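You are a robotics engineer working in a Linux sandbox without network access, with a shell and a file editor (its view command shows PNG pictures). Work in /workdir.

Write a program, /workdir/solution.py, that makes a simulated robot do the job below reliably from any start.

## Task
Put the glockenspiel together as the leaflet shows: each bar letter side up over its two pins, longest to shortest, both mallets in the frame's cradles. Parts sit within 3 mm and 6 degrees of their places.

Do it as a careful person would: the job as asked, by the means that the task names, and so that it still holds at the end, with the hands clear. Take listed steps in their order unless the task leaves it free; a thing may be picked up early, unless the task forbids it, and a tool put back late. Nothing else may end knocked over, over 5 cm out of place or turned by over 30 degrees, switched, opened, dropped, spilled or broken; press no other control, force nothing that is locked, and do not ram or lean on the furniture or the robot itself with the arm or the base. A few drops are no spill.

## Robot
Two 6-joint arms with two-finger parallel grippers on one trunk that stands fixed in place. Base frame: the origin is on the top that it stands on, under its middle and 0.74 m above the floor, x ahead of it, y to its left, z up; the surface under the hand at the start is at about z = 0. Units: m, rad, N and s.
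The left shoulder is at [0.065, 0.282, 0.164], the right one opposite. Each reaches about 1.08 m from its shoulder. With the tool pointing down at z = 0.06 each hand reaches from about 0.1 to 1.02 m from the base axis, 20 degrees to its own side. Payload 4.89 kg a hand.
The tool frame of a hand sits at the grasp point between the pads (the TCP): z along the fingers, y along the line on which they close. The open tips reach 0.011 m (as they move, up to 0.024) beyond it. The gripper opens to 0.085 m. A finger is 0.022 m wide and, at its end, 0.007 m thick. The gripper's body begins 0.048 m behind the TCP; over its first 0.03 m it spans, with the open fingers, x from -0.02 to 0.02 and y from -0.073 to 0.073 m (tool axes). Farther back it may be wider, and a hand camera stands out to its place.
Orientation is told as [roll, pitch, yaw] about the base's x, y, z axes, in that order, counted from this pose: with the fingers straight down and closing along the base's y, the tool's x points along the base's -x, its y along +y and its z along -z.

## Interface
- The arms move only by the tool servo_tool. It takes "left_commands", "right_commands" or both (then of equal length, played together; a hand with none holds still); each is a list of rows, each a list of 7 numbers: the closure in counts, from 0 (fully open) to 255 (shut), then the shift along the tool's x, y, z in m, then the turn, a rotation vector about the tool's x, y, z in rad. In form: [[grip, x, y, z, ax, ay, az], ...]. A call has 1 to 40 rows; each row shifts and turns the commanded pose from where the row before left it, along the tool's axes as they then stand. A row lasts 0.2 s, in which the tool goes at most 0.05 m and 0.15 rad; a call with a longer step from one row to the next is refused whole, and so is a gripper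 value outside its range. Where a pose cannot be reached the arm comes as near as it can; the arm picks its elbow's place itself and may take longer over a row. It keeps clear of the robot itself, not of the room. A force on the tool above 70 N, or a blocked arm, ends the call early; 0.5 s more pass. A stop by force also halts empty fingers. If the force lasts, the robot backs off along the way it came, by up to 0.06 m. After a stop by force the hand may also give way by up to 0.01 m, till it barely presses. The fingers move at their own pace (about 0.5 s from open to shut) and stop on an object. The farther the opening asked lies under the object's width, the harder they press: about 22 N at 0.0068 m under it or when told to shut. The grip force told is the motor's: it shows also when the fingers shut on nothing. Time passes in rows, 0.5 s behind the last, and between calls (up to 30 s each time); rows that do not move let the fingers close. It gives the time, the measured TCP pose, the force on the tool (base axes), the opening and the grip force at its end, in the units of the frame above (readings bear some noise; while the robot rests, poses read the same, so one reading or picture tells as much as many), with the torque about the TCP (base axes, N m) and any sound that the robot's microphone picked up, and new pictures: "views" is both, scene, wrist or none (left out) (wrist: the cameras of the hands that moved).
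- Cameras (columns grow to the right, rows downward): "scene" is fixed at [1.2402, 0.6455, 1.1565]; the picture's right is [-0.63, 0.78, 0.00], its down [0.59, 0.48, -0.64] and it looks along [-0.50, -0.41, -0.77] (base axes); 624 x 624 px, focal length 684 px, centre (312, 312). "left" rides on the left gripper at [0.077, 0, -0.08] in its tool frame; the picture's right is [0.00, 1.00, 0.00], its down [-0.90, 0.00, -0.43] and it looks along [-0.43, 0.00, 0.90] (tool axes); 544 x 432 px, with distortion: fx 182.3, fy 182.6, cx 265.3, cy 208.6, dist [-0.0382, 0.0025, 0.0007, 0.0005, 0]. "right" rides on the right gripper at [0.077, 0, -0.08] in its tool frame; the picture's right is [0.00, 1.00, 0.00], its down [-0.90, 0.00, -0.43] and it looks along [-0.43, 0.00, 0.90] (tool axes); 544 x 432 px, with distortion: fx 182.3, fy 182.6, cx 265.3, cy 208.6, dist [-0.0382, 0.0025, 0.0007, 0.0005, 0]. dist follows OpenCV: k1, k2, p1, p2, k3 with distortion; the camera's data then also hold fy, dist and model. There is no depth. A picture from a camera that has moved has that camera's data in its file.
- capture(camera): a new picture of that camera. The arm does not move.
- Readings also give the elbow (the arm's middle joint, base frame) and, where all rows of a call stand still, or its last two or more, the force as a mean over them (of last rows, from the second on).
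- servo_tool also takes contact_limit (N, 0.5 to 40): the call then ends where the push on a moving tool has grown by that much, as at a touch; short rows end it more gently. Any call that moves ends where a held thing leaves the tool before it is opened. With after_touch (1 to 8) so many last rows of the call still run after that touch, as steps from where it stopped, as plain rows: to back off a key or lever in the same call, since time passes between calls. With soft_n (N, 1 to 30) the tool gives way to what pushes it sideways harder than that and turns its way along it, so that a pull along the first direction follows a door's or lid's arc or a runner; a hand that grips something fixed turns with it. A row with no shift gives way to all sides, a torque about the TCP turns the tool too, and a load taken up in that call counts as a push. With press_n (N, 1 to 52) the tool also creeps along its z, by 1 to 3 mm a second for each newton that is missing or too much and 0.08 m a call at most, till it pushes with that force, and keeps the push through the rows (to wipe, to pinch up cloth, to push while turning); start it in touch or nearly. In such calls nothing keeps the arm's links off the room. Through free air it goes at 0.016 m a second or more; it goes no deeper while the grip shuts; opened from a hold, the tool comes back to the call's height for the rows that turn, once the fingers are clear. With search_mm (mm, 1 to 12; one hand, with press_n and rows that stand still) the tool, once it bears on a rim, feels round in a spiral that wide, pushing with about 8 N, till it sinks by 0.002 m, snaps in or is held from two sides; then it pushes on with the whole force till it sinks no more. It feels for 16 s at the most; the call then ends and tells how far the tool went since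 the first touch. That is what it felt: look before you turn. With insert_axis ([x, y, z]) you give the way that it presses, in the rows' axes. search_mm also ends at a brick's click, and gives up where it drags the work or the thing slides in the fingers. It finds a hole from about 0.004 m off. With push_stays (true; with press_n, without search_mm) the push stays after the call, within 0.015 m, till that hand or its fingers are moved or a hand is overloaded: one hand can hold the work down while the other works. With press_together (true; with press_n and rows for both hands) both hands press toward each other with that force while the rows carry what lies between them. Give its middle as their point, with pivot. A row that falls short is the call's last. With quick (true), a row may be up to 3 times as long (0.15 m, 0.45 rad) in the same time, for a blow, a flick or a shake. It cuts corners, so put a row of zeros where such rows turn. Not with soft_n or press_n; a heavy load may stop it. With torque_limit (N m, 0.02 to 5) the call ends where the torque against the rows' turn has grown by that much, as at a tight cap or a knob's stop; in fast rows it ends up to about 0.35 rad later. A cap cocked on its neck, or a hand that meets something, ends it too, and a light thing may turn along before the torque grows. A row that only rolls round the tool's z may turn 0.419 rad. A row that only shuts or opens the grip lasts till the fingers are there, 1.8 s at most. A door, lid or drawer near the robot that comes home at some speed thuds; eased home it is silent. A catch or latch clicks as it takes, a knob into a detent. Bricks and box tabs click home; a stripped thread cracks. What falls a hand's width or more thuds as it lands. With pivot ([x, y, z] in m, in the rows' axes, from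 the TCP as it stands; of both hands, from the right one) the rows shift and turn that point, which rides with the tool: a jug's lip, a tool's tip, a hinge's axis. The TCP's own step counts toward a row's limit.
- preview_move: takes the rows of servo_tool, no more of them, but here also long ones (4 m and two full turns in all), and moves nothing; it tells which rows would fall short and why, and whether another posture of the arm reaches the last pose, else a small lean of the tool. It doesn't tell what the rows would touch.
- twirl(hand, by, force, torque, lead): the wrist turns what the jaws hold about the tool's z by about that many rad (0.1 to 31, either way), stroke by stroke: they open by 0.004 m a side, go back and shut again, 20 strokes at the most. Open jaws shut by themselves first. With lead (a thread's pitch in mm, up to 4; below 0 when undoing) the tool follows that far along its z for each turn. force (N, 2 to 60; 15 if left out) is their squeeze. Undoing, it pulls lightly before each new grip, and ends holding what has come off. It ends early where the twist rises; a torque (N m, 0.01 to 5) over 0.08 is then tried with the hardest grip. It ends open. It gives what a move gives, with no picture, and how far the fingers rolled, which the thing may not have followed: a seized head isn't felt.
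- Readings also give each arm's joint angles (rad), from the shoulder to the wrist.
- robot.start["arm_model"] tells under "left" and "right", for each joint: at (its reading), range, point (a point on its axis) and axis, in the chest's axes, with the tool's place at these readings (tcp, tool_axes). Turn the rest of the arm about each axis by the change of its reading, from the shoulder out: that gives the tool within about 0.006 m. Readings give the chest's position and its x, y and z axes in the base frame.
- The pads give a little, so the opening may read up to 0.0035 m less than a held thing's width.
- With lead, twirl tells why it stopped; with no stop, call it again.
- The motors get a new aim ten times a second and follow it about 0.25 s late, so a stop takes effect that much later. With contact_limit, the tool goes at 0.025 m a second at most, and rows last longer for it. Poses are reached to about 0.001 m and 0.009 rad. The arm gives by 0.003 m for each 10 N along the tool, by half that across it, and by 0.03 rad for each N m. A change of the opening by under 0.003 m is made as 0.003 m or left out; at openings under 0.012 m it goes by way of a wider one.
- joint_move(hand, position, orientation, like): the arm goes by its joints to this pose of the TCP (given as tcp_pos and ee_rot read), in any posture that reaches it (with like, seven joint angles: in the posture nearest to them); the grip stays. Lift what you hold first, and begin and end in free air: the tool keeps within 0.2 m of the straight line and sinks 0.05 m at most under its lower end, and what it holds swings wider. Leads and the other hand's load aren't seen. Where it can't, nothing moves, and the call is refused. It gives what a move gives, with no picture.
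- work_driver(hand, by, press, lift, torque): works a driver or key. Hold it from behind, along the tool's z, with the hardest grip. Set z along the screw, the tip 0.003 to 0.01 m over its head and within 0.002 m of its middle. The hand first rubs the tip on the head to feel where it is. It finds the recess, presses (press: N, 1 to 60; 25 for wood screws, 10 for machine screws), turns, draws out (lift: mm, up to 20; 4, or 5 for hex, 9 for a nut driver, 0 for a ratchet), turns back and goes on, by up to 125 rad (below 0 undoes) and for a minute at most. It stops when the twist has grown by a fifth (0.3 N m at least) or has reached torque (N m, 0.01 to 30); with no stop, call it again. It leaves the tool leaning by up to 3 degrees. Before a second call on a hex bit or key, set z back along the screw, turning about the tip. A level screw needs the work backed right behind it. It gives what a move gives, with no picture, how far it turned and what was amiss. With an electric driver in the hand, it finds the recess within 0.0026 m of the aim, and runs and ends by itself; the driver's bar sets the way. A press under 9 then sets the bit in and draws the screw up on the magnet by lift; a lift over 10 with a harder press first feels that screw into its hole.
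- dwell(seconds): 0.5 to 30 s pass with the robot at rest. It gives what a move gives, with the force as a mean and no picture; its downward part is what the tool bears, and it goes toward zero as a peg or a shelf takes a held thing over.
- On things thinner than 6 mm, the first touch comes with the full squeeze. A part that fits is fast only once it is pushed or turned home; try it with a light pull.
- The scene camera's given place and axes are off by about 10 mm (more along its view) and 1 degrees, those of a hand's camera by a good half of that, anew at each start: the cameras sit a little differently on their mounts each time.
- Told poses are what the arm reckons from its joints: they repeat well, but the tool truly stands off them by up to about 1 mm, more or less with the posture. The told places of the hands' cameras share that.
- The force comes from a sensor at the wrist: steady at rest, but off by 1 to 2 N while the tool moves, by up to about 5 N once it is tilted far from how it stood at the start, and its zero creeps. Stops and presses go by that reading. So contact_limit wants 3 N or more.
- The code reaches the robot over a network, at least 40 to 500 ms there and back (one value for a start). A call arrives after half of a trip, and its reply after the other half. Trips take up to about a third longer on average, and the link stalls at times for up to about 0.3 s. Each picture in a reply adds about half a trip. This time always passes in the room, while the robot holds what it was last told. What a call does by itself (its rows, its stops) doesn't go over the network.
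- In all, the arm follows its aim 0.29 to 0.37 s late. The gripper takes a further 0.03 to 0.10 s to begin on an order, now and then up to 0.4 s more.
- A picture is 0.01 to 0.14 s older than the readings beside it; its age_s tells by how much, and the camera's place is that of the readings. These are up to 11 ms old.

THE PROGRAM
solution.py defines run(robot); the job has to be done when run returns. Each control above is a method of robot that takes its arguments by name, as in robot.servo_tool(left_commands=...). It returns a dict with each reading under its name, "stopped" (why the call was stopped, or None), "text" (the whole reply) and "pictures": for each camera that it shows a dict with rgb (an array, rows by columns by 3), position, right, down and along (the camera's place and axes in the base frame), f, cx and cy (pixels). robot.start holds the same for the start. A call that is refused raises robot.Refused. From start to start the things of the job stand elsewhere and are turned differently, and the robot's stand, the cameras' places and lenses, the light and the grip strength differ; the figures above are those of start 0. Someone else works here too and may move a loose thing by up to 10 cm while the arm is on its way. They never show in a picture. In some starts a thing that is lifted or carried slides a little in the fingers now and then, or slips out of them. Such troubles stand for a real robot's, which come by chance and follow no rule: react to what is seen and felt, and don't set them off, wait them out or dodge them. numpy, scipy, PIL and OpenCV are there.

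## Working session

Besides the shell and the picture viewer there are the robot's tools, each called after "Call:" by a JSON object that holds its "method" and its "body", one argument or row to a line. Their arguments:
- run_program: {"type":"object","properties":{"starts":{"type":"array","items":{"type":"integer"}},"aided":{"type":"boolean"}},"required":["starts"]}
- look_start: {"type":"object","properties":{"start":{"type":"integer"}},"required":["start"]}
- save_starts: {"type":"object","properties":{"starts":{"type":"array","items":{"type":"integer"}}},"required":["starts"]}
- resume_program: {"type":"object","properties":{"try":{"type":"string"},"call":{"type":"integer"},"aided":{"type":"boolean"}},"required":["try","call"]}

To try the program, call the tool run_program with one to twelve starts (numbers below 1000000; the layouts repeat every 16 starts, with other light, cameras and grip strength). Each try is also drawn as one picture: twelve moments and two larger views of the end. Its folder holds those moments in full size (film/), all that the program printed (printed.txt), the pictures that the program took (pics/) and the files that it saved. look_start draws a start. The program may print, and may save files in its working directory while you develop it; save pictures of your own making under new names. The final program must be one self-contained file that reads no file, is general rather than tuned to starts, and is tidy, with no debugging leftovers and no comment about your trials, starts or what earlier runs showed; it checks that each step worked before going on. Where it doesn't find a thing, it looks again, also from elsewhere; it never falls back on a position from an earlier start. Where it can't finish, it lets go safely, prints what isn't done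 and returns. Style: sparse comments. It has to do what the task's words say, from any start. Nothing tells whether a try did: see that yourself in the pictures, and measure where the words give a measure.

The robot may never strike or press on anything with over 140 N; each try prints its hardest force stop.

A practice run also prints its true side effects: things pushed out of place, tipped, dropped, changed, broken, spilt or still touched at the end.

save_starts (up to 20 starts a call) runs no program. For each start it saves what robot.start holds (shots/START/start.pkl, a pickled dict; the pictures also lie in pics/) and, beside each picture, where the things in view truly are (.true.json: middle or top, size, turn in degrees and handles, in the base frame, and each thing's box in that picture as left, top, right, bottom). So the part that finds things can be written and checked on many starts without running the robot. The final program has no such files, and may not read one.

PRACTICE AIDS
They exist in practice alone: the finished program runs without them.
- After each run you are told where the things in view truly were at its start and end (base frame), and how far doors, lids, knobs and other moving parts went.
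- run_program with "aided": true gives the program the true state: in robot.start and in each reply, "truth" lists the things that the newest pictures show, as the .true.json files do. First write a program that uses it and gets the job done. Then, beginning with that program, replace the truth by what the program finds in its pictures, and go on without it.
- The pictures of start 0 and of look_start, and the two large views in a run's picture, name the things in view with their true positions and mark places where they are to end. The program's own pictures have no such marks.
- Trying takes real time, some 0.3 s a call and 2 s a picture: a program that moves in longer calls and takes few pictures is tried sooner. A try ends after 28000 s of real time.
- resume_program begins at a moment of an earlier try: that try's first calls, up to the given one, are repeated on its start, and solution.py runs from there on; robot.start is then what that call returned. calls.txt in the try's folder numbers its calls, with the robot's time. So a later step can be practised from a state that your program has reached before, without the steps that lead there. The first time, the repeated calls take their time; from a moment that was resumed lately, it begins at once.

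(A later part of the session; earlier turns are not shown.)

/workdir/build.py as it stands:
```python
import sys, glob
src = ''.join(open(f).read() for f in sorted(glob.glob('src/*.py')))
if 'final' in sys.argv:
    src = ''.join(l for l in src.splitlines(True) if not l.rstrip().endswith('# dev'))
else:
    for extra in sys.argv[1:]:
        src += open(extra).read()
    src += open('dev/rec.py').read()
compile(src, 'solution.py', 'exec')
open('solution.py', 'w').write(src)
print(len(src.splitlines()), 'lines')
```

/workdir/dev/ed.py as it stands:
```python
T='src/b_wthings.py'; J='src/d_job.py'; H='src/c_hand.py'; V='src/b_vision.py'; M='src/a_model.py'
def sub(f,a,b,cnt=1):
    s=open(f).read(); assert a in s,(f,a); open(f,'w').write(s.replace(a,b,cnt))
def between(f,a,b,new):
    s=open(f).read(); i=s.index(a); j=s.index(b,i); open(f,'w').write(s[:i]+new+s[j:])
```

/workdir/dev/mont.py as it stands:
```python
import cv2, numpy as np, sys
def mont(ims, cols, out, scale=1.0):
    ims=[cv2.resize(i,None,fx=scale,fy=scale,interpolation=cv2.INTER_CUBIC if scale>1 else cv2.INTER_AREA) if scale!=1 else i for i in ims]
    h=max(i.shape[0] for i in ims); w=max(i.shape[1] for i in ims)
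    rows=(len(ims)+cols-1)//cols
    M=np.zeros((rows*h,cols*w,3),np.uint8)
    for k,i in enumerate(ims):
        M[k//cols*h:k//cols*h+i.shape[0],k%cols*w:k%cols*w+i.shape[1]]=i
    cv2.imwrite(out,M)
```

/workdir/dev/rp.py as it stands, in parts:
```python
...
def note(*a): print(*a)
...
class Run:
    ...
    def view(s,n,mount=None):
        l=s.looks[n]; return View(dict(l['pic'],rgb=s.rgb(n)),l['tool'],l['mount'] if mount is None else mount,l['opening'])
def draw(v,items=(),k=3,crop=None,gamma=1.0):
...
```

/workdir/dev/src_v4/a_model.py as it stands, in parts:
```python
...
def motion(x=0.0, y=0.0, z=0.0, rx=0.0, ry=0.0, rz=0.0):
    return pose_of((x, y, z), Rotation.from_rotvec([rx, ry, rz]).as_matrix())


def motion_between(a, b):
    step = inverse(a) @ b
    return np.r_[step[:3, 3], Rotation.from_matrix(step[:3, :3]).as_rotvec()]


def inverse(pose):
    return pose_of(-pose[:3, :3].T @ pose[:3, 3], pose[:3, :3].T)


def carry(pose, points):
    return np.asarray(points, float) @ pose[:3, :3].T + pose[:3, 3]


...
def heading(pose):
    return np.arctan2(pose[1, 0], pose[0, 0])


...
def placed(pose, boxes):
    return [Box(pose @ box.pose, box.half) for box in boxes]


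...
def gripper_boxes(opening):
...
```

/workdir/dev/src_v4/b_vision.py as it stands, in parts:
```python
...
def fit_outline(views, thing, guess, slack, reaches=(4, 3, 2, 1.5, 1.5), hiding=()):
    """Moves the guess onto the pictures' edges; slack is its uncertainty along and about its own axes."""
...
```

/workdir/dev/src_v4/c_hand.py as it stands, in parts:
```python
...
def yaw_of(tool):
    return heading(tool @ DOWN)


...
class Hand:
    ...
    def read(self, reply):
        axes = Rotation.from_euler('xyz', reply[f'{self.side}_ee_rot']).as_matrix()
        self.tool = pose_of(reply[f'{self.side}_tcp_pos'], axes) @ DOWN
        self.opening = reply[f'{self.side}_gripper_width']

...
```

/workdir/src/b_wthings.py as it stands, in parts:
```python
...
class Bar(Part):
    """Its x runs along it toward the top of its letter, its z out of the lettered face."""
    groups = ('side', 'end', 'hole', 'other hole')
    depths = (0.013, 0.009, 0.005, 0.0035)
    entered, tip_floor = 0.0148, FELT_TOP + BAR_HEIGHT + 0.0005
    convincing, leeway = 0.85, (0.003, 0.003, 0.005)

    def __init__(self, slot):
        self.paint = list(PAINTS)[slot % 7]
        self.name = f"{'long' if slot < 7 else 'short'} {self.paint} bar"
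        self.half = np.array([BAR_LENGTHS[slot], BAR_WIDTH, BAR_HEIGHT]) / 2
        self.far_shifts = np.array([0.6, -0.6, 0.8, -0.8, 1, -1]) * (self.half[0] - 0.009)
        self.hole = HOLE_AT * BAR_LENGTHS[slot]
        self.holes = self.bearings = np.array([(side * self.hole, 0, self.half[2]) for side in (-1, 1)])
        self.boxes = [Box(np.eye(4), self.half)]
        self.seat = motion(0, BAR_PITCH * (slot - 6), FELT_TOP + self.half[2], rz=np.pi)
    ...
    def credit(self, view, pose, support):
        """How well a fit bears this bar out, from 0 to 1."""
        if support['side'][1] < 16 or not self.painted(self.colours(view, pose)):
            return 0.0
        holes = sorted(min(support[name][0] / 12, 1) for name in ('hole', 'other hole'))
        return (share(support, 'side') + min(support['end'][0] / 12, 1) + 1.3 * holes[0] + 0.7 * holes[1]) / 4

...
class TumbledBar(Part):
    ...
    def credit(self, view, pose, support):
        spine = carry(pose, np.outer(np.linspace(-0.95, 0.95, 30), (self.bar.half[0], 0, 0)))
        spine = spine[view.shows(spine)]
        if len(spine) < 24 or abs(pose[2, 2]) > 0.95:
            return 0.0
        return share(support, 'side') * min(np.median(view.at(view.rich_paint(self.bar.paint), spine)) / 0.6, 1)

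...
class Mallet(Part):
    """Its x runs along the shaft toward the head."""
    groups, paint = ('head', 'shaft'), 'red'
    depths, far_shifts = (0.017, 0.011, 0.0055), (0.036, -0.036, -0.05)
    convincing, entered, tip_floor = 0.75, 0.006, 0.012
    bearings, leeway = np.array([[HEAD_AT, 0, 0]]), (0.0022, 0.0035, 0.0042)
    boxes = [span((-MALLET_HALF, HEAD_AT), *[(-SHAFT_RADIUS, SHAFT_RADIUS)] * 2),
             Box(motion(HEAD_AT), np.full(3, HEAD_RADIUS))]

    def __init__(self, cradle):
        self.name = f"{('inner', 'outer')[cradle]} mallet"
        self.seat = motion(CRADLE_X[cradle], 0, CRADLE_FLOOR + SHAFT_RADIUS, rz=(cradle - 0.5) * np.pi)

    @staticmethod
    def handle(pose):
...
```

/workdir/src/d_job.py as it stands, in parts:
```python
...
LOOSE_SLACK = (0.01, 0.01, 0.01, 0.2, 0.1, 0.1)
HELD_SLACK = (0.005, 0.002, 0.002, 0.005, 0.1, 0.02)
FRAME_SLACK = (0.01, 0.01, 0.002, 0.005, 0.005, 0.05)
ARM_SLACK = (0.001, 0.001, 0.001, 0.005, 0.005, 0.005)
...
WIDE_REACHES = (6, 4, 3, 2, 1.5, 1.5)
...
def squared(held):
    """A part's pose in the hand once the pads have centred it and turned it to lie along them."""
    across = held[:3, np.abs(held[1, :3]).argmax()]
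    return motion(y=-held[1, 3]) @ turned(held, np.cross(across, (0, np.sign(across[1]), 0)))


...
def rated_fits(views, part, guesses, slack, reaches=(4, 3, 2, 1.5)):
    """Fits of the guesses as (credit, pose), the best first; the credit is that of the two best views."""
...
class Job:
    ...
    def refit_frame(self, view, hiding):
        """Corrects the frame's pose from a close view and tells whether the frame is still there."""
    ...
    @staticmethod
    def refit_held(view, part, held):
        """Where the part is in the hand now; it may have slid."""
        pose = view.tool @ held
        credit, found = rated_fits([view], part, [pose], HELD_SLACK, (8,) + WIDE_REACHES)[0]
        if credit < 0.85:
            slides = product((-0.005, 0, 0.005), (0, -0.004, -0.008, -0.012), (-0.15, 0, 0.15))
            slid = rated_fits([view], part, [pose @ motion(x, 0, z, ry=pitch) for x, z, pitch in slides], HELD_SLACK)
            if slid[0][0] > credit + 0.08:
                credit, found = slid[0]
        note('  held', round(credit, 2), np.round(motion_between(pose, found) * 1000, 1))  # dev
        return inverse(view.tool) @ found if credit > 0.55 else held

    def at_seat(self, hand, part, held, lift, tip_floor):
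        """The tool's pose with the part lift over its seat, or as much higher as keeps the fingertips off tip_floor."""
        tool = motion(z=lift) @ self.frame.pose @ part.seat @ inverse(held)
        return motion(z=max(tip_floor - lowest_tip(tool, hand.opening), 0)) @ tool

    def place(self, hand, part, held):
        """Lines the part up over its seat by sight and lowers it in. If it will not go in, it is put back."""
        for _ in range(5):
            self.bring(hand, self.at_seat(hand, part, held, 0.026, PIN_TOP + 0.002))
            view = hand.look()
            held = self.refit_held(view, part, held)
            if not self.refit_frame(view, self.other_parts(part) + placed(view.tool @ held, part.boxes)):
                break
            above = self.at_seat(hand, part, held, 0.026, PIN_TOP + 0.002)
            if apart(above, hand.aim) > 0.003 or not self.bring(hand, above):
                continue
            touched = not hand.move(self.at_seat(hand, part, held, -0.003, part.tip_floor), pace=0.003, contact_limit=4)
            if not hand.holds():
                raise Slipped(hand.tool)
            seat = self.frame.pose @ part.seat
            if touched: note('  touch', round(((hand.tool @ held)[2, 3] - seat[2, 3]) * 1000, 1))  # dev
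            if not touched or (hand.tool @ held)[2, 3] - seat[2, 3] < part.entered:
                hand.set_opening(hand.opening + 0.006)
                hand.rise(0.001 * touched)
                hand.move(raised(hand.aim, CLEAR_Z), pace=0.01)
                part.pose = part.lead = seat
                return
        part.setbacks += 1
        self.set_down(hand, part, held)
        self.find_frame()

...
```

Call:
{"method": "run_program", "body": {
  "starts": [66,67,68,69],
  "aided": true
}}

```text
start 66: the program ran to its end; ended at 4267 s after 1178 calls; force stops 0; side effects: none; picture: runs/026_start66/film.png
truly, at the start (base frame, m): glockenspiel frame middle [0.449, 0.015, 0.031], turned 89.0 degrees; long red tone bar middle [0.456, -0.318, 0.023], turned -179.0 degrees; long orange tone bar middle [0.41, 0.386, 0.023], turned 180.0 degrees; long yellow tone bar middle [0.6, -0.316, 0.023], turned -179.0 degrees; long green tone bar middle [0.554, 0.386, 0.023], turned 180.0 degrees; long teal tone bar middle [0.36, -0.32, 0.023], turned -179.0 degrees; long blue tone bar middle [0.504, -0.318, 0.023], turned -179.0 degrees; long purple tone bar middle [0.458, 0.386, 0.023], turned 180.0 degrees; short red tone bar middle [0.408, -0.319, 0.023], turned -179.0 degrees; short orange tone bar middle [0.314, 0.387, 0.023], turned 180.0 degrees; short yellow tone bar middle [0.648, -0.315, 0.023], turned -179.0 degrees; short green tone bar middle [0.362, 0.387, 0.023], turned 180.0 degrees; short teal tone bar middle [0.506, 0.386, 0.023], turned 180.0 degrees; short blue tone bar middle [0.552, -0.317, 0.023], turned -179.0 degrees; red-headed mallet middle [0.651, 0.045, 0.031], turned 95.0 degrees; red-headed mallet middle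 [0.614, 0.043, 0.031], turned -85.0 degrees
truly, at the end (base frame, m): glockenspiel frame middle [0.434, 0.012, 0.031], turned 88.0 degrees; long red tone bar middle [0.391, -0.167, 0.048], turned 89.0 degrees; long orange tone bar middle [0.392, -0.136, 0.048], turned 88.0 degrees; long yellow tone bar middle [0.393, -0.107, 0.048], turned 88.0 degrees; long green tone bar middle [0.395, -0.077, 0.048], turned 89.0 degrees; long teal tone bar middle [0.396, -0.048, 0.048], turned 88.0 degrees; long blue tone bar middle [0.397, -0.016, 0.048], turned 88.0 degrees; long purple tone bar middle [0.398, 0.014, 0.048], turned 88.0 degrees; short red tone bar middle [0.399, 0.043, 0.048], turned 88.0 degrees; short orange tone bar middle [0.401, 0.073, 0.048], turned 88.0 degrees; short yellow tone bar middle [0.402, 0.102, 0.048], turned 87.0 degrees; short green tone bar middle [0.403, 0.134, 0.048], turned 88.0 degrees; short teal tone bar middle [0.405, 0.163, 0.048], turned 88.0 degrees; short blue tone bar middle [0.408, -0.03, 0.043], turned -152.0 degrees; red-headed mallet middle [0.52, 0.008, 0.033], turned 88.0 degrees; red-headed mallet middle [0.488, 0.01, 0.032], turned -92.0 degrees
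Not in place: short blue bar.
cpu 1942.6

start 67: the program ran to its end; ended at 1124 s after 437 calls; force stops 0; side effects: none; picture: runs/026_start67/film.png
truly, at the start (base frame, m): glockenspiel frame middle [0.449, -0.012, 0.031], turned 90.0 degrees; long red tone bar middle [0.457, -0.355, 0.023], turned -174.0 degrees; long orange tone bar middle [0.397, 0.366, 0.023], turned -176.0 degrees; long yellow tone bar middle [0.6, -0.341, 0.023], turned -174.0 degrees; long green tone bar middle [0.541, 0.376, 0.023], turned -176.0 degrees; long teal tone bar middle [0.361, -0.364, 0.023], turned -174.0 degrees; long blue tone bar middle [0.505, -0.35, 0.023], turned -174.0 degrees; long purple tone bar middle [0.445, 0.369, 0.023], turned -176.0 degrees; short red tone bar middle [0.409, -0.359, 0.023], turned -174.0 degrees; short orange tone bar middle [0.301, 0.36, 0.023], turned -176.0 degrees; short yellow tone bar middle [0.648, -0.336, 0.023], turned -174.0 degrees; short green tone bar middle [0.349, 0.363, 0.023], turned -176.0 degrees; short teal tone bar middle [0.493, 0.373, 0.023], turned -176.0 degrees; short blue tone bar middle [0.552, -0.345, 0.023], turned -174.0 degrees; red-headed mallet middle [0.636, -0.005, 0.031], turned 84.0 degrees; red-headed mallet middle [0.599, -0.001, 0.031], turned -96.0 degrees
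truly, at the end (base frame, m): glockenspiel frame middle [0.449, -0.012, 0.031], turned 90.0 degrees; long red tone bar middle [0.413, -0.192, 0.048], turned 90.0 degrees; long orange tone bar middle [0.413, -0.162, 0.048], turned 90.0 degrees; long yellow tone bar middle [0.413, -0.132, 0.048], turned 91.0 degrees; long green tone bar middle [0.413, -0.102, 0.048], turned 90.0 degrees; long teal tone bar middle [0.412, -0.071, 0.048], turned 91.0 degrees; long blue tone bar middle [0.413, -0.043, 0.048], turned 91.0 degrees; long purple tone bar middle [0.412, -0.012, 0.048], turned 90.0 degrees; short red tone bar middle [0.412, 0.018, 0.048], turned 90.0 degrees; short orange tone bar middle [0.412, 0.048, 0.048], turned 90.0 degrees; short yellow tone bar middle [0.41, 0.077, 0.048], turned 90.0 degrees; short green tone bar middle [0.411, 0.108, 0.048], turned 90.0 degrees; short teal tone bar middle [0.411, 0.137, 0.048], turned 90.0 degrees; short blue tone bar middle [0.411, 0.167, 0.048], turned 90.0 degrees; red-headed mallet middle [0.534, -0.012, 0.032], turned 91.0 degrees; red-headed mallet middle [0.503, -0.011, 0.032], turned -90.0 degrees
The glockenspiel is together.
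cpu 217.9

start 68: the program ran to its end; ended at 1120 s after 447 calls; force stops 0; side effects: none; picture: runs/026_start68/film.png
truly, at the start (base frame, m): glockenspiel frame middle [0.438, 0.115, 0.031], turned 91.0 degrees; long red tone bar middle [0.44, -0.208, 0.023], turned 180.0 degrees; long orange tone bar middle [0.43, 0.52, 0.023], turned 162.0 degrees; long yellow tone bar middle [0.584, -0.208, 0.023], turned 180.0 degrees; long green tone bar middle [0.567, 0.476, 0.023], turned 162.0 degrees; long teal tone bar middle [0.344, -0.208, 0.023], turned 180.0 degrees; long blue tone bar middle [0.488, -0.208, 0.023], turned 180.0 degrees; long purple tone bar middle [0.476, 0.506, 0.023], turned 162.0 degrees; short red tone bar middle [0.392, -0.208, 0.023], turned 180.0 degrees; short orange tone bar middle [0.338, 0.55, 0.023], turned 162.0 degrees; short yellow tone bar middle [0.632, -0.208, 0.023], turned 180.0 degrees; short green tone bar middle [0.384, 0.535, 0.023], turned 162.0 degrees; short teal tone bar middle [0.521, 0.491, 0.023], turned 162.0 degrees; short blue tone bar middle [0.536, -0.208, 0.023], turned 180.0 degrees; red-headed mallet middle [0.63, 0.095, 0.031], turned 89.0 degrees; red-headed mallet middle [0.593, 0.096, 0.031], turned -91.0 degrees
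truly, at the end (base frame, m): glockenspiel frame middle [0.438, 0.115, 0.031], turned 91.0 degrees; long red tone bar middle [0.404, -0.065, 0.048], turned 91.0 degrees; long orange tone bar middle [0.404, -0.034, 0.048], turned 91.0 degrees; long yellow tone bar middle [0.404, -0.006, 0.048], turned 91.0 degrees; long green tone bar middle [0.403, 0.024, 0.048], turned 91.0 degrees; long teal tone bar middle [0.402, 0.054, 0.048], turned 91.0 degrees; long blue tone bar middle [0.402, 0.085, 0.048], turned 91.0 degrees; long purple tone bar middle [0.402, 0.114, 0.048], turned 91.0 degrees; short red tone bar middle [0.401, 0.145, 0.048], turned 91.0 degrees; short orange tone bar middle [0.401, 0.175, 0.048], turned 91.0 degrees; short yellow tone bar middle [0.401, 0.204, 0.048], turned 90.0 degrees; short green tone bar middle [0.4, 0.235, 0.048], turned 91.0 degrees; short teal tone bar middle [0.399, 0.264, 0.048], turned 91.0 degrees; short blue tone bar middle [0.398, 0.294, 0.048], turned 90.0 degrees; red-headed mallet middle [0.523, 0.116, 0.032], turned 91.0 degrees; red-headed mallet middle [0.492, 0.116, 0.032], turned -89.0 degrees
The glockenspiel is together.
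cpu 269.8

start 69: the program ran to its end; ended at 1262 s after 450 calls; force stops 0; side effects: none; picture: runs/026_start69/film.png
truly, at the start (base frame, m): glockenspiel frame middle [0.444, 0.023, 0.031], turned 89.0 degrees; long red tone bar middle [0.419, -0.306, 0.023], turned -178.0 degrees; long orange tone bar middle [0.466, 0.41, 0.023], turned 178.0 degrees; long yellow tone bar middle [0.563, -0.302, 0.023], turned -178.0 degrees; long green tone bar middle [0.61, 0.406, 0.023], turned 178.0 degrees; long teal tone bar middle [0.323, -0.309, 0.023], turned -178.0 degrees; long blue tone bar middle [0.467, -0.305, 0.023], turned -178.0 degrees; long purple tone bar middle [0.514, 0.408, 0.023], turned 178.0 degrees; short red tone bar middle [0.371, -0.308, 0.023], turned -178.0 degrees; short orange tone bar middle [0.37, 0.413, 0.023], turned 178.0 degrees; short yellow tone bar middle [0.611, -0.301, 0.023], turned -178.0 degrees; short green tone bar middle [0.418, 0.411, 0.023], turned 178.0 degrees; short teal tone bar middle [0.562, 0.407, 0.023], turned 178.0 degrees; short blue tone bar middle [0.515, -0.303, 0.023], turned -178.0 degrees; red-headed mallet middle [0.652, 0.079, 0.031], turned 97.0 degrees; red-headed mallet middle [0.615, 0.075, 0.031], turned -83.0 degrees
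truly, at the end (base frame, m): glockenspiel frame middle [0.444, 0.023, 0.031], turned 89.0 degrees; long red tone bar middle [0.404, -0.156, 0.048], turned 89.0 degrees; long orange tone bar middle [0.405, -0.126, 0.048], turned 89.0 degrees; long yellow tone bar middle [0.406, -0.096, 0.048], turned 89.0 degrees; long green tone bar middle [0.405, -0.066, 0.048], turned 89.0 degrees; long teal tone bar middle [0.407, -0.036, 0.048], turned 89.0 degrees; long blue tone bar middle [0.406, -0.007, 0.048], turned 89.0 degrees; long purple tone bar middle [0.408, 0.024, 0.048], turned 89.0 degrees; short red tone bar middle [0.406, 0.054, 0.048], turned 90.0 degrees; short orange tone bar middle [0.409, 0.084, 0.048], turned 89.0 degrees; short yellow tone bar middle [0.409, 0.115, 0.048], turned 89.0 degrees; short green tone bar middle [0.409, 0.143, 0.048], turned 90.0 degrees; short teal tone bar middle [0.41, 0.172, 0.048], turned 89.0 degrees; short blue tone bar middle [0.411, 0.203, 0.048], turned 89.0 degrees; red-headed mallet middle [0.529, 0.021, 0.032], turned 89.0 degrees; red-headed mallet middle [0.498, 0.023, 0.032], turned -91.0 degrees
The glockenspiel is together.
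cpu 237.3
```

```bash
cd /workdir; python - <<'E'
import re
for s in (66,67,68,69):
    N=open(f'runs/026_start{s}/notes.txt').read().splitlines(); out=[]; line=''
    for l in N:
        n=l.split(']')[0][1:]; b=l.split('] ',1)[1].strip(); w=b.split()
        if re.match(r'(long|short|inner|outer) \w+',b): out.append(line); line=f'{n} {b[:12]}:'
        elif w[0]=='FORCED': line+=' '+' '.join(w[1:4])
        elif w[0]=='survey': line+=' su'+('0' if b.endswith('[]') else '')
        elif w[0] in('search','blocked','touch','drag','handover','LOST','held','grasp','frame'): line+=' '+w[0][:2]
    out.append(line); print(s); print('\n'.join(o[:170] for o in out if len(o.split())>(9 if s>66 else 7)))
E
```

```text
66
35 long orange : gr frame [-0.01 0.017 he fr su gr he
71 long yellow : gr pitch [0. 0.03 he fr su gr he
105 long green b: late [-0.018 0.047 gr fr su gr he
152 long blue ba: late [ 0.027 gr he he to fr su0 su su0 su su0 su su0 su0 su su0 su gr he to he to he to he to he to fr su gr he
261 long purple : gr pitch [ 0. he fr su gr he
297 short red ba: late [0.005 0.019 gr bl fr su gr LO su gr he
367 short green : gr he bar [0.585 0.326
382 short teal b: fr su gr he
406 short blue b: fr su0 su0 su0 su0 su0 su0 su0 su0 se su su0 su0 su se su su0 su0 su se su su0 su0 su0 se se se se se se se su su su0 su0 su su0 su0 su su su0 su0 su0 s
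565 inner mallet: su gr he to su bar [ 0.656
588 outer mallet: su0 su gr he to su su fr
627 short blue b: su0 su0 su0 su0 su0 su0 su0 su0 se se su su0 su su0 se su su su su0 se su0 su0 se se se se se su su0 su su gr bl fr su0 su0 su su su0 su0 su su su0 su0 
903 short blue b: su0 su0 su0 su su0 su0 su su0 su0 su0 su0 su su0 su0 se su su su0 su gr dr fr su0 su0 su su0 su0 su gr fr su su0 su su su su0 su su gr fr su0 su0 su0 su
67
21 long red bar: gr pitch [ 0. he fr su gr he
54 long orange : gr frame [-0.008 -0.001 he fr su gr he
90 long yellow : late [-0.008 -0. gr LO su gr he
116 long green b: gr frame [ 0.057 he fr su gr LO su gr he bar [ 0.391
163 long teal ba: fr su gr he bar [ 0.522
186 long blue ba: fr su gr LO su gr he
218 long purple : late [ 0.002 gr fr su gr he he
252 short red ba: late [-0.008 -0.002 gr he he
284 short yellow: gr frame [-0.1 0.008 he fr su gr he
318 short green : late [0.014 0.014 gr bl fr su gr he he bar [0.512 0.369
390 inner mallet: su gr he to su bar [ 0.633
68
21 long red bar: late [-0.003 0.02 gr su gr he
65 long yellow : late [-0.028 -0.01 gr bl fr su gr he
94 long green b: gr LO su gr he bar [ 0.351
119 long teal ba: fr su gr he bar [ 0.485
164 long purple : gr pitch [ 0. he fr su gr he
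200 short red ba: late [-0.093 0.037 gr fr su gr he
230 short orange: late [-0.02 -0.022 gr bl fr su gr he bar [ 0.63
284 short green : gr frame [-0.03 -0.003 he fr su gr he
320 short teal b: gr frame [ 0.047 he fr su gr he
355 short blue b: gr frame [ 0.098 he fr su gr he bar [0.627 0.096
411 outer mallet: su late [ 0.091 gr su gr he to su fr
69
46 long orange : gr pitch [0. 0.03 LO su gr he fr su gr he
93 long yellow : late [ 0.092 gr fr su gr he bar [0.613 0.456
163 long blue ba: late [-0.067 -0.074 gr fr su gr he
207 short red ba: gr frame [-0.04 -0.03 he fr su gr he
256 short yellow: late [-0.011 -0.017 gr bl fr su gr he
300 short teal b: late [ 0.016 gr fr su gr he bar [ 0.569
354 inner mallet: su late [-0.016 -0.025 gr su gr he to he to he to he to he to su
404 outer mallet: su gr frame [ 0.072 he fr su gr he to su fr
```

```bash
cd /workdir; awk -F'[][]' '$2>=152 && $2<=172' runs/026_start66/notes.txt | grep -v -e astray -e STOP | cut -c1-150; awk -F'[][]' '$2>=354 && $2<=404' runs/026_start69/notes.txt | grep -v -e astray -e STOP -e refit| cut -c1-190; cat runs/01[56]_*/notes.txt runs/02[156]_*/notes.txt | grep ' held ' | awk '{print $3}' | sort -n | head -24 | tr '\n' ' '
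```

```text
[152]   glance 0.98 [-0.6  0.4  1.   0.2  4.8  2.5]
[152]     letter [0.84 0.65 0.   0.  ]
[152] long blue bar
[154]   glance 1.0 [-0.2 -0.4 -0.1  0.6  1.6 -0.2]
[154]     letter [0.88 0.41 0.   0.  ]
[154]   FORCED late [ 0.027  0.042  0.     0.     0.    -0.084]
[154]   grasp right 0.013 0.036 True -0.012
[160]   held 0.66 [  4.2  -0.4  -7.   -0.1 -11.8  16.5]
[160]   refit [-0.1 -0.1  0.1  0.  -0.7  0.1] [{'felt': (152, 208), 'pin': (116, 136), 'cradle': (0, 0)}]
[162]   held 0.52 [  0.3  -0.    1.8  -0.1 -28.3   0.6]
[162]   refit [ 0.2 -0.2  0.1 -0.1 -0.7 -0.2] [{'felt': (185, 227), 'pin': (121, 149), 'cradle': (4, 4)}]
[164]   touch 8.6
[168]   glance 0.0 [-0.5  0.1 -0.7 -0.4  3.4 -5.2]
[170] frame [([0.4122, 0.0145, -0.0008], (-0.01), [{'felt': (254, 290), 'pin': (139, 180), 'cradle': (160, 170)}]), ([0.4123, 0.0067, 0.0011], (-0.008
[354]   glance 1.0 [ 0.4  0.   1.7 -0.1 -6.7 -4.2]
[354]     letter [0.91 0.44 0.   0.  ]
[354] inner mallet
[361]   survey inner mallet [((1.0), [0.6154, 0.0741, 0.0328], (-1.45), (-0.002), (0.16)), ((0.98), [0.652, 0.0788, 0.0332], (1.688), (-0.008), (0.12))]
[361]   FORCED late [-0.016 -0.025 -0.     0.     0.    -0.116]
[361]   grasp left 0.017 0.02 True 0.025
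[372]   survey inner mallet [((0.99), [0.652, 0.0785, 0.033], (1.689), (-0.004), (-0.22)), ((0.98), [0.6153, 0.074, 0.033], (-1.448), (-0.005), (0.08))]
[372]   grasp left 0.017 0.014 True 0.037
[378]   held 0.9 [ 0.3 -1.9 -0.3  0.  11.9 18. ]
[380]   touch 7.8
[382]   held 0.91 [ 0.  -0.6 -0.3  0.  28.4  6.7]
[384]   touch 7.9
[386]   held 0.93 [ 0.  -0.1 -0.2  0.   7.3  0.3]
[388]   touch 6.2
[390]   held 0.93 [-0.1  0.1 -0.2  0.  13.8 -0.5]
[392]   touch 7.5
[394]   held 0.96 [-0.   0.  -0.2  0.   1.4  0.3]
[396]   touch 5.0
[404]   survey inner mallet [((0.93), [0.498, 0.0214, 0.0335], (-1.584), (-0.005), (0.11))]
[404] outer mallet
stopped stopped stopped stopped stopped stopped stopped stopped stopped stopped stopped stopped stopped stopped stopped stopped stopped 0.52 0.55 0.59 0.65 0.66 0.72 0.73 
```

```bash
cd /workdir; python - <<'E'
import re,glob
for f in sorted(glob.glob('runs/025_*/notes.txt')+glob.glob('runs/026_*/notes.txt')):
    cur=''; out=[]
    for l in open(f):
        b=l.split('] ',1)[1].strip(); w=b.split()
        if re.match(r'(long|short|inner|outer) \w+',b): cur=b
        elif 'mallet' in cur and w[0] in('held','touch','grasp'): out.append(' '.join(w).replace('True','').replace('held','h').replace('touch','T').replace('grasp','|'))
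    print(f[5:16],' '.join(out)[:230])
E
cat > dev/g4.py <<'E'
import sys; sys.path.insert(0,'dev')
from rp import *
R=Run('26:69'); m=Mallet(0); ims=[]
for n in (378,386):
    v=R.view(n); T=[t for t in R.calls[n]['r']['truth'] if 'mallet' in t['name']]; print(T[0]['centre'],T[0]['yaw'],T[1]['centre'],T[1]['yaw'],np.round(v.tool[:3,3],4),np.degrees(yaw_of(v.tool)))
    t=max(T,key=lambda t:t['centre'][2]); g=motion(*t['centre'],rz=np.radians(t['yaw']))
    c,p=rated_fits([v],m,[g],HELD_SLACK,WIDE_REACHES)[0]; print(c,np.round(p[:3,3],4),np.degrees(heading(p)),np.round(inverse(v.tool)@p,4)[:3])
    ims.append(draw(v,[(m,p)],2,(120,0,420,432)))
cv2.imwrite('v/a.png',np.hstack(ims))
E
python dev/g4.py
```

```text
025_start58 | right 0.017 0.02  0.025 h 0.96 [-0.3 0.7 -0.1 -0. -4.9 -3.1] T 1.9 | right 0.017 0.02  0.025 h 0.9 [0.3 0.1 0.2 0. 1.5 5.4] T 1.5
025_start59 | right 0.017 0.02  0.025 h 0.93 [ 1. -1.1 -8.1 -0. -65.9 7. ] | right 0.017 0.02  0.025 h 0.94 [ 0.6 0.1 0.1 0. 2. -3.4] T 1.7
025_start60 | right 0.017 0.02  0.025 h 0.92 [-0.5 0.2 0.3 0. 6.6 0.6] T 0.9 | right 0.017 0.02  0.025 h 0.9 [ 0.2 0.4 0.2 0. -7.4 -3.5] T 1.7
025_start61 | right 0.017 0.02  0.025 h 0.78 [ 0.1 -0.6 0.1 0. 1. 3.2] T 1.5 | right 0.017 0.02  0.025 h 0.94 [ 0.8 -0.4 -0.1 0. 2. 3. ] T 1.3
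025_start62 | left 0.017 0.02  0.025 h 0.95 [ 0.4 0.1 -0.1 -0. -7.8 2.8] T 1.4 | left 0.017 0.02  0.025 h 0.98 [-0.5 0.2 0.3 -0. 2.2 3.9] T 1.6
025_start63 | left 0.017 0.02  0.025 h 0.9 [ 0.6 -1.8 -0.4 0. -4.1 13.5] T 6.7 h 0.9 [-0. -0. -0.3 0. 13. 0.6] T 6.2 h 0.88 [ 0. 0. -0.3 0. 9.5 0.1] T 6.3 h 0.92 [-0. -0. -0.3 0. -2.5 0.4] T 1.7 | left 0.017 0.02  0.025 h 0.95 [-0.3 0.4 -0.3 
025_start64 | right 0.017 0.02  0.025 h 0.93 [ 0. -0. 0.4 0. -11.5 -5.2] T 2.5 | right 0.017 0.02  0.025 h 0.98 [ 0.2 -0.1 0.3 -0. 2.9 -2.5] T 2.4
025_start65 | right 0.017 0.02  0.025 h 0.91 [ 0.6 -0.5 1.3 0.1 25.1 1.9] T 1.6 | right 0.017 0.02  0.025 h 0.97 [-0.3 -0. 0.1 0. -8.1 -4.3] T 2.1
026_start66 | left 0.017 0.02  0.025 h 0.97 [ 1. -0.1 -0.2 -0. 8.7 3.8] T 2.4 | right 0.017 0.02  0.025 h 1.0 [ 0.1 -0.3 0.3 -0. 3.2 3.7] T 1.5
026_start67 | right 0.017 0.02  0.025 h 0.9 [ 0.2 -0.1 0.3 0. -1.3 -5.8] T 2.0 | right 0.017 0.02  0.025 h 0.95 [ 0. 0.6 0.1 0. -2.2 -11.1] T 1.2
026_start68 | right 0.017 0.02  0.025 h 0.86 [ 0.5 0.1 -0.1 -0. -11.1 -9.4] T 1.5 | right 0.017 0.02  0.025 | right 0.017 0.014  0.037 h 0.86 [ 0.4 -1. 0.4 0. -4.2 4.4] T 1.4
026_start69 | left 0.017 0.02  0.025 | left 0.017 0.014  0.037 h 0.9 [ 0.3 -1.9 -0.3 0. 11.9 18. ] T 7.8 h 0.91 [ 0. -0.6 -0.3 0. 28.4 6.7] T 7.9 h 0.93 [ 0. -0.1 -0.2 0. 7.3 0.3] T 6.2 h 0.93 [-0.1 0.1 -0.2 0. 13.8 -0.5] T 7.5 h 0.96 [-0. 0.
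[0.652, 0.079, 0.031] 97.0 [0.497, 0.023, 0.072] -91.0 [ 0.4966 -0.0153  0.0875] 88.64983816768903
0.9084615384615384 [0.4957 0.0215 0.0719] -90.34959322187846 [[ 0.9995 -0.0175 -0.0259 -0.0368]
 [-0.0174 -0.9998  0.0014  0.0018]
 [-0.026  -0.0009 -0.9997  0.0156]]
[0.652, 0.079, 0.031] 97.0 [0.5, 0.023, 0.074] -92.0 [ 0.4992 -0.0138  0.0888] 87.71242863458164
0.9274074074074075 [0.4983 0.0224 0.0738] -90.94970806290222 [[ 0.9992 -0.0233  0.0334 -0.0368]
 [-0.0234 -0.9997  0.0009  0.0024]
 [ 0.0333 -0.0016 -0.9994  0.0134]]
```

View /workdir/v/a.png

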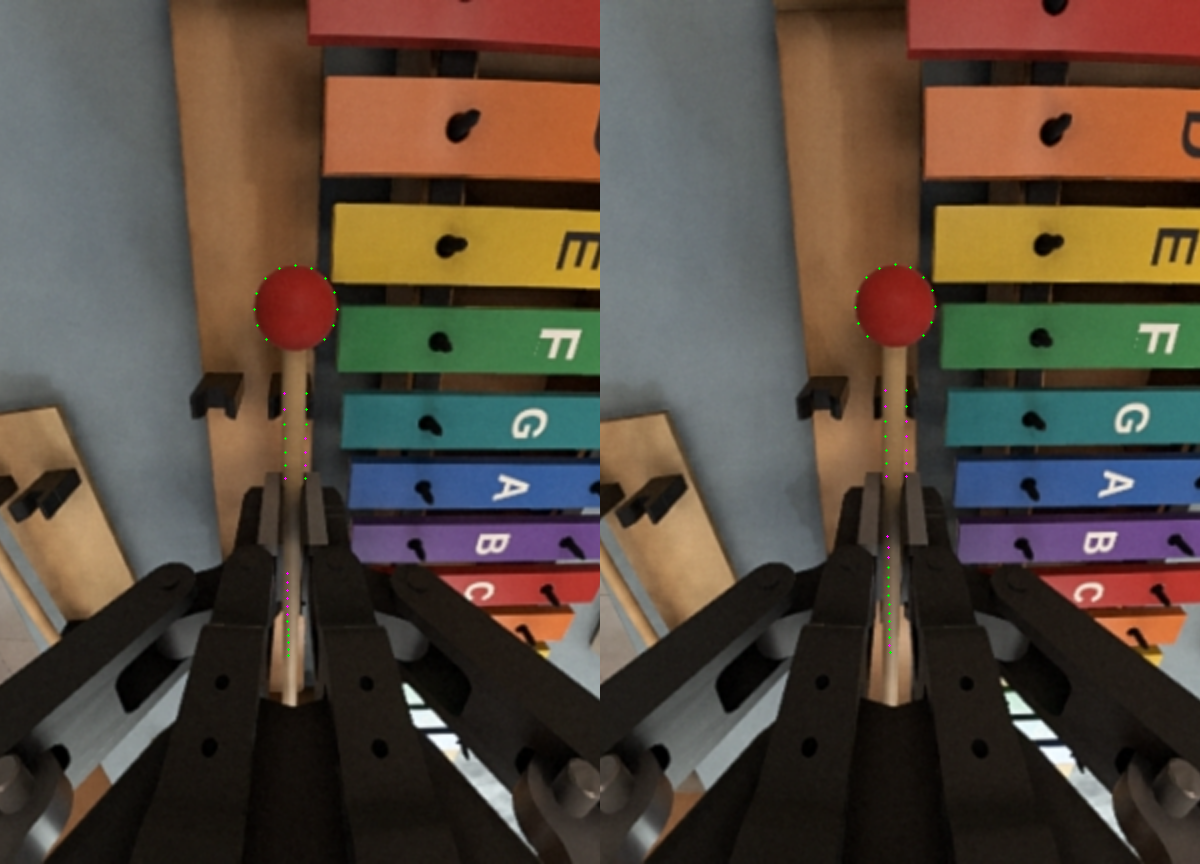

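```bash
cd /workdir; cat > dev/g5.py <<'E'
import sys; sys.path.insert(0,'dev')
from rp import *
import re
rows=[]
for d in sorted(glob.glob('runs/016_*')+glob.glob('runs/025_*')+glob.glob('runs/026_*')):
    R=Run(d[5:8]+':'+d.split('start')[1]); cur=''; fresh=False
    for l in open(d+'/notes.txt'):
        n=int(l.split(']')[0][1:]); b=l.split('] ',1)[1].strip(); w=b.split()
        if re.match(r'(long|short|inner|outer) \w+',b): cur=b
        elif 'mallet' in cur and w[0]=='grasp': fresh=True
        elif 'mallet' in cur and w[0]=='held' and fresh:
            fresh=False; v=R.view(n); m=Mallet(0)
            t=max([t for t in R.calls[n]['r']['truth'] if 'mallet' in t['name']],key=lambda t:t['centre'][2])
            g=motion(*t['centre'],rz=np.radians(t['yaw'])); ty=(inverse(v.tool)@g)[1,3]; held=squared(inverse(v.tool)@g); out=[ty*1000]
            for slack,hide in ((HELD_SLACK,0),((0.005,0.002,0.002,0.005,0.1,0.0002),0),((0.005,0.002,0.002,0.005,0.1,0.0002),1)):
                f=fit_outline([v],m,v.tool@held,slack,(8,)+WIDE_REACHES,placed(v.tool,gripper_boxes(0)) if hide else ())
                h=inverse(v.tool)@f.pose; out+=[*(carry(h,[(0.06,0,0),(-0.06,0,0)])[:,1]*1000),m.credit(v,f.pose,f.support[0])]
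            rows.append(out)
            if np.abs(out).max()>1.3 or out[6]<0.8: print(d[5:],n,R.looks[n]['side'],np.round(out,2))
rows=np.array(rows); print(len(rows),np.sqrt((rows**2).mean(0)).round(2),np.abs(rows).max(0).round(2),rows.min(0).round(2))
E
python dev/g5.py
```

```text
016_start33 251 right [-0.68 -0.16 -0.86  0.97 -0.18 -0.18  0.77  0.02  0.01  0.91]
016_start34 227 right [-0.02  0.97  1.84  0.93  0.66  0.66  0.78  0.65  0.65  0.84]
016_start39 225 right [0.35 0.79 2.39 0.92 0.23 0.23 0.85 0.25 0.25 0.91]
016_start40 229 right [-0.25  1.13  2.39  0.8   0.74  0.74  0.66  0.51  0.51  0.71]
016_start40 251 right [ 0.72  0.18 -0.35  0.93  0.1   0.09  0.77  0.41  0.41  0.82]
016_start45 225 right [ 0.3   0.57  2.84  0.89 -0.09 -0.09  0.88 -0.19 -0.19  0.9 ]
025_start59 233 right [-0.27  0.26 -0.79  0.86  0.53  0.53  0.8   0.55  0.55  0.86]
025_start63 226 left [-0.14  0.93  2.48  0.84  0.43  0.43  0.83  0.44  0.44  0.95]
025_start64 227 right [ 0.4   0.28 -0.51  0.99  0.21  0.21  0.75  0.41  0.41  0.86]
025_start65 225 right [0.01 0.97 2.9  0.85 0.37 0.37 0.81 0.43 0.43 0.86]
026_start67 424 right [-0.63 -0.05 -1.63  0.9   0.2   0.2   0.74  0.49  0.49  0.82]
026_start69 378 left [0.49 0.73 2.82 0.91 0.05 0.05 0.91 0.09 0.09 0.  ]
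49 [0.41 0.43 1.13 0.92 0.35 0.35 0.89 0.37 0.37 0.88] [1.04 1.13 2.9  1.   0.74 0.74 1.   0.7  0.7  1.  ] [-0.72 -0.47 -1.63  0.76 -0.52 -0.52  0.66 -0.6  -0.6   0.  ]
```

```bash
cd /workdir; python - <<'E'
import sys; sys.path.insert(0,'dev')
from ed import *
sub(J,"HELD_SLACK = (0.005, 0.002, 0.002, 0.005, 0.1, 0.02)\n","")
sub(T,"    convincing, leeway = 0.85, (0.003, 0.003, 0.005)\n","    convincing, leeway = 0.85, (0.003, 0.003, 0.005)\n    held_slack = (0.005, 0.002, 0.002, 0.005, 0.1, 0.02)\n")
sub(T,"    convincing, entered, tip_floor = 0.75, 0.006, 0.012\n","    convincing, entered, tip_floor = 0.75, 0.006, 0.012\n    held_slack = (0.005, 0.002, 0.002, 0.005, 0.1, 0.0002)\n")
between(J,"    def refit_held(","    def at_seat(",'''    def refit_held(view, part, held):
        """How well the view shows the part in the hand, and where it is now; it may have slid."""
        pose = view.tool @ held
        credit, found = rated_fits([view], part, [pose], part.held_slack, (8,) + WIDE_REACHES)[0]
        if credit < 0.85:
            slides = product((-0.005, 0, 0.005), (0, -0.004, -0.008, -0.012), (-0.15, 0, 0.15))
            guesses = [pose @ motion(x, 0, z, ry=pitch) for x, z, pitch in slides]
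            slid = rated_fits([view], part, guesses, part.held_slack)[0]
            if slid[0] > credit + 0.08:
                credit, found = slid
        note('  held', round(credit, 2), np.round(motion_between(pose, found) * 1000, 1))  # dev
        return credit, inverse(view.tool) @ found if credit > 0.55 else held

''')
sub(J,'''            held = self.refit_held(view, part, held)
            if not self.refit_frame(view,''','''            credit, held = self.refit_held(view, part, held)
            doubtful = credit < part.convincing - 0.15 and part.setbacks < 2
            if doubtful or not self.refit_frame(view,''')
from rp import *
R=Run('26:66'); last=None
for n,c in R.calls.items():
    for t in c['r'].get('truth',[]):
        if 'frame' in t['name'] and t['centre']!=last: print(n,t['centre'],t['yaw']); last=t['centre']
E
grep -n -e drag -e blocked -e "grasp" runs/026_start66/notes.txt | tail -8 | cut -c1-120
```

```text
1 [0.449, 0.015, 0.031] 89.0
970 [0.434, 0.012, 0.031] 88.0
311:[572]   grasp left 0.017 0.02 True 0.025
325:[601]   grasp right 0.017 0.02 True 0.025
398:[725]   grasp right 0.005 0.03 True -0.0
400:[727]   blocked 0.019199058513063458
506:[967]   grasp right 0.013 0.03 False 0.012
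507:[967]   drag 0.05 0.018 0 0
520:[995]   grasp right 0.009 0.014 True 0.012
534:[1032]   grasp right 0.013 0.014 True 0.024
```

```bash
cd /workdir; python build.py dev/drops.py
```

```text
1373 lines
```

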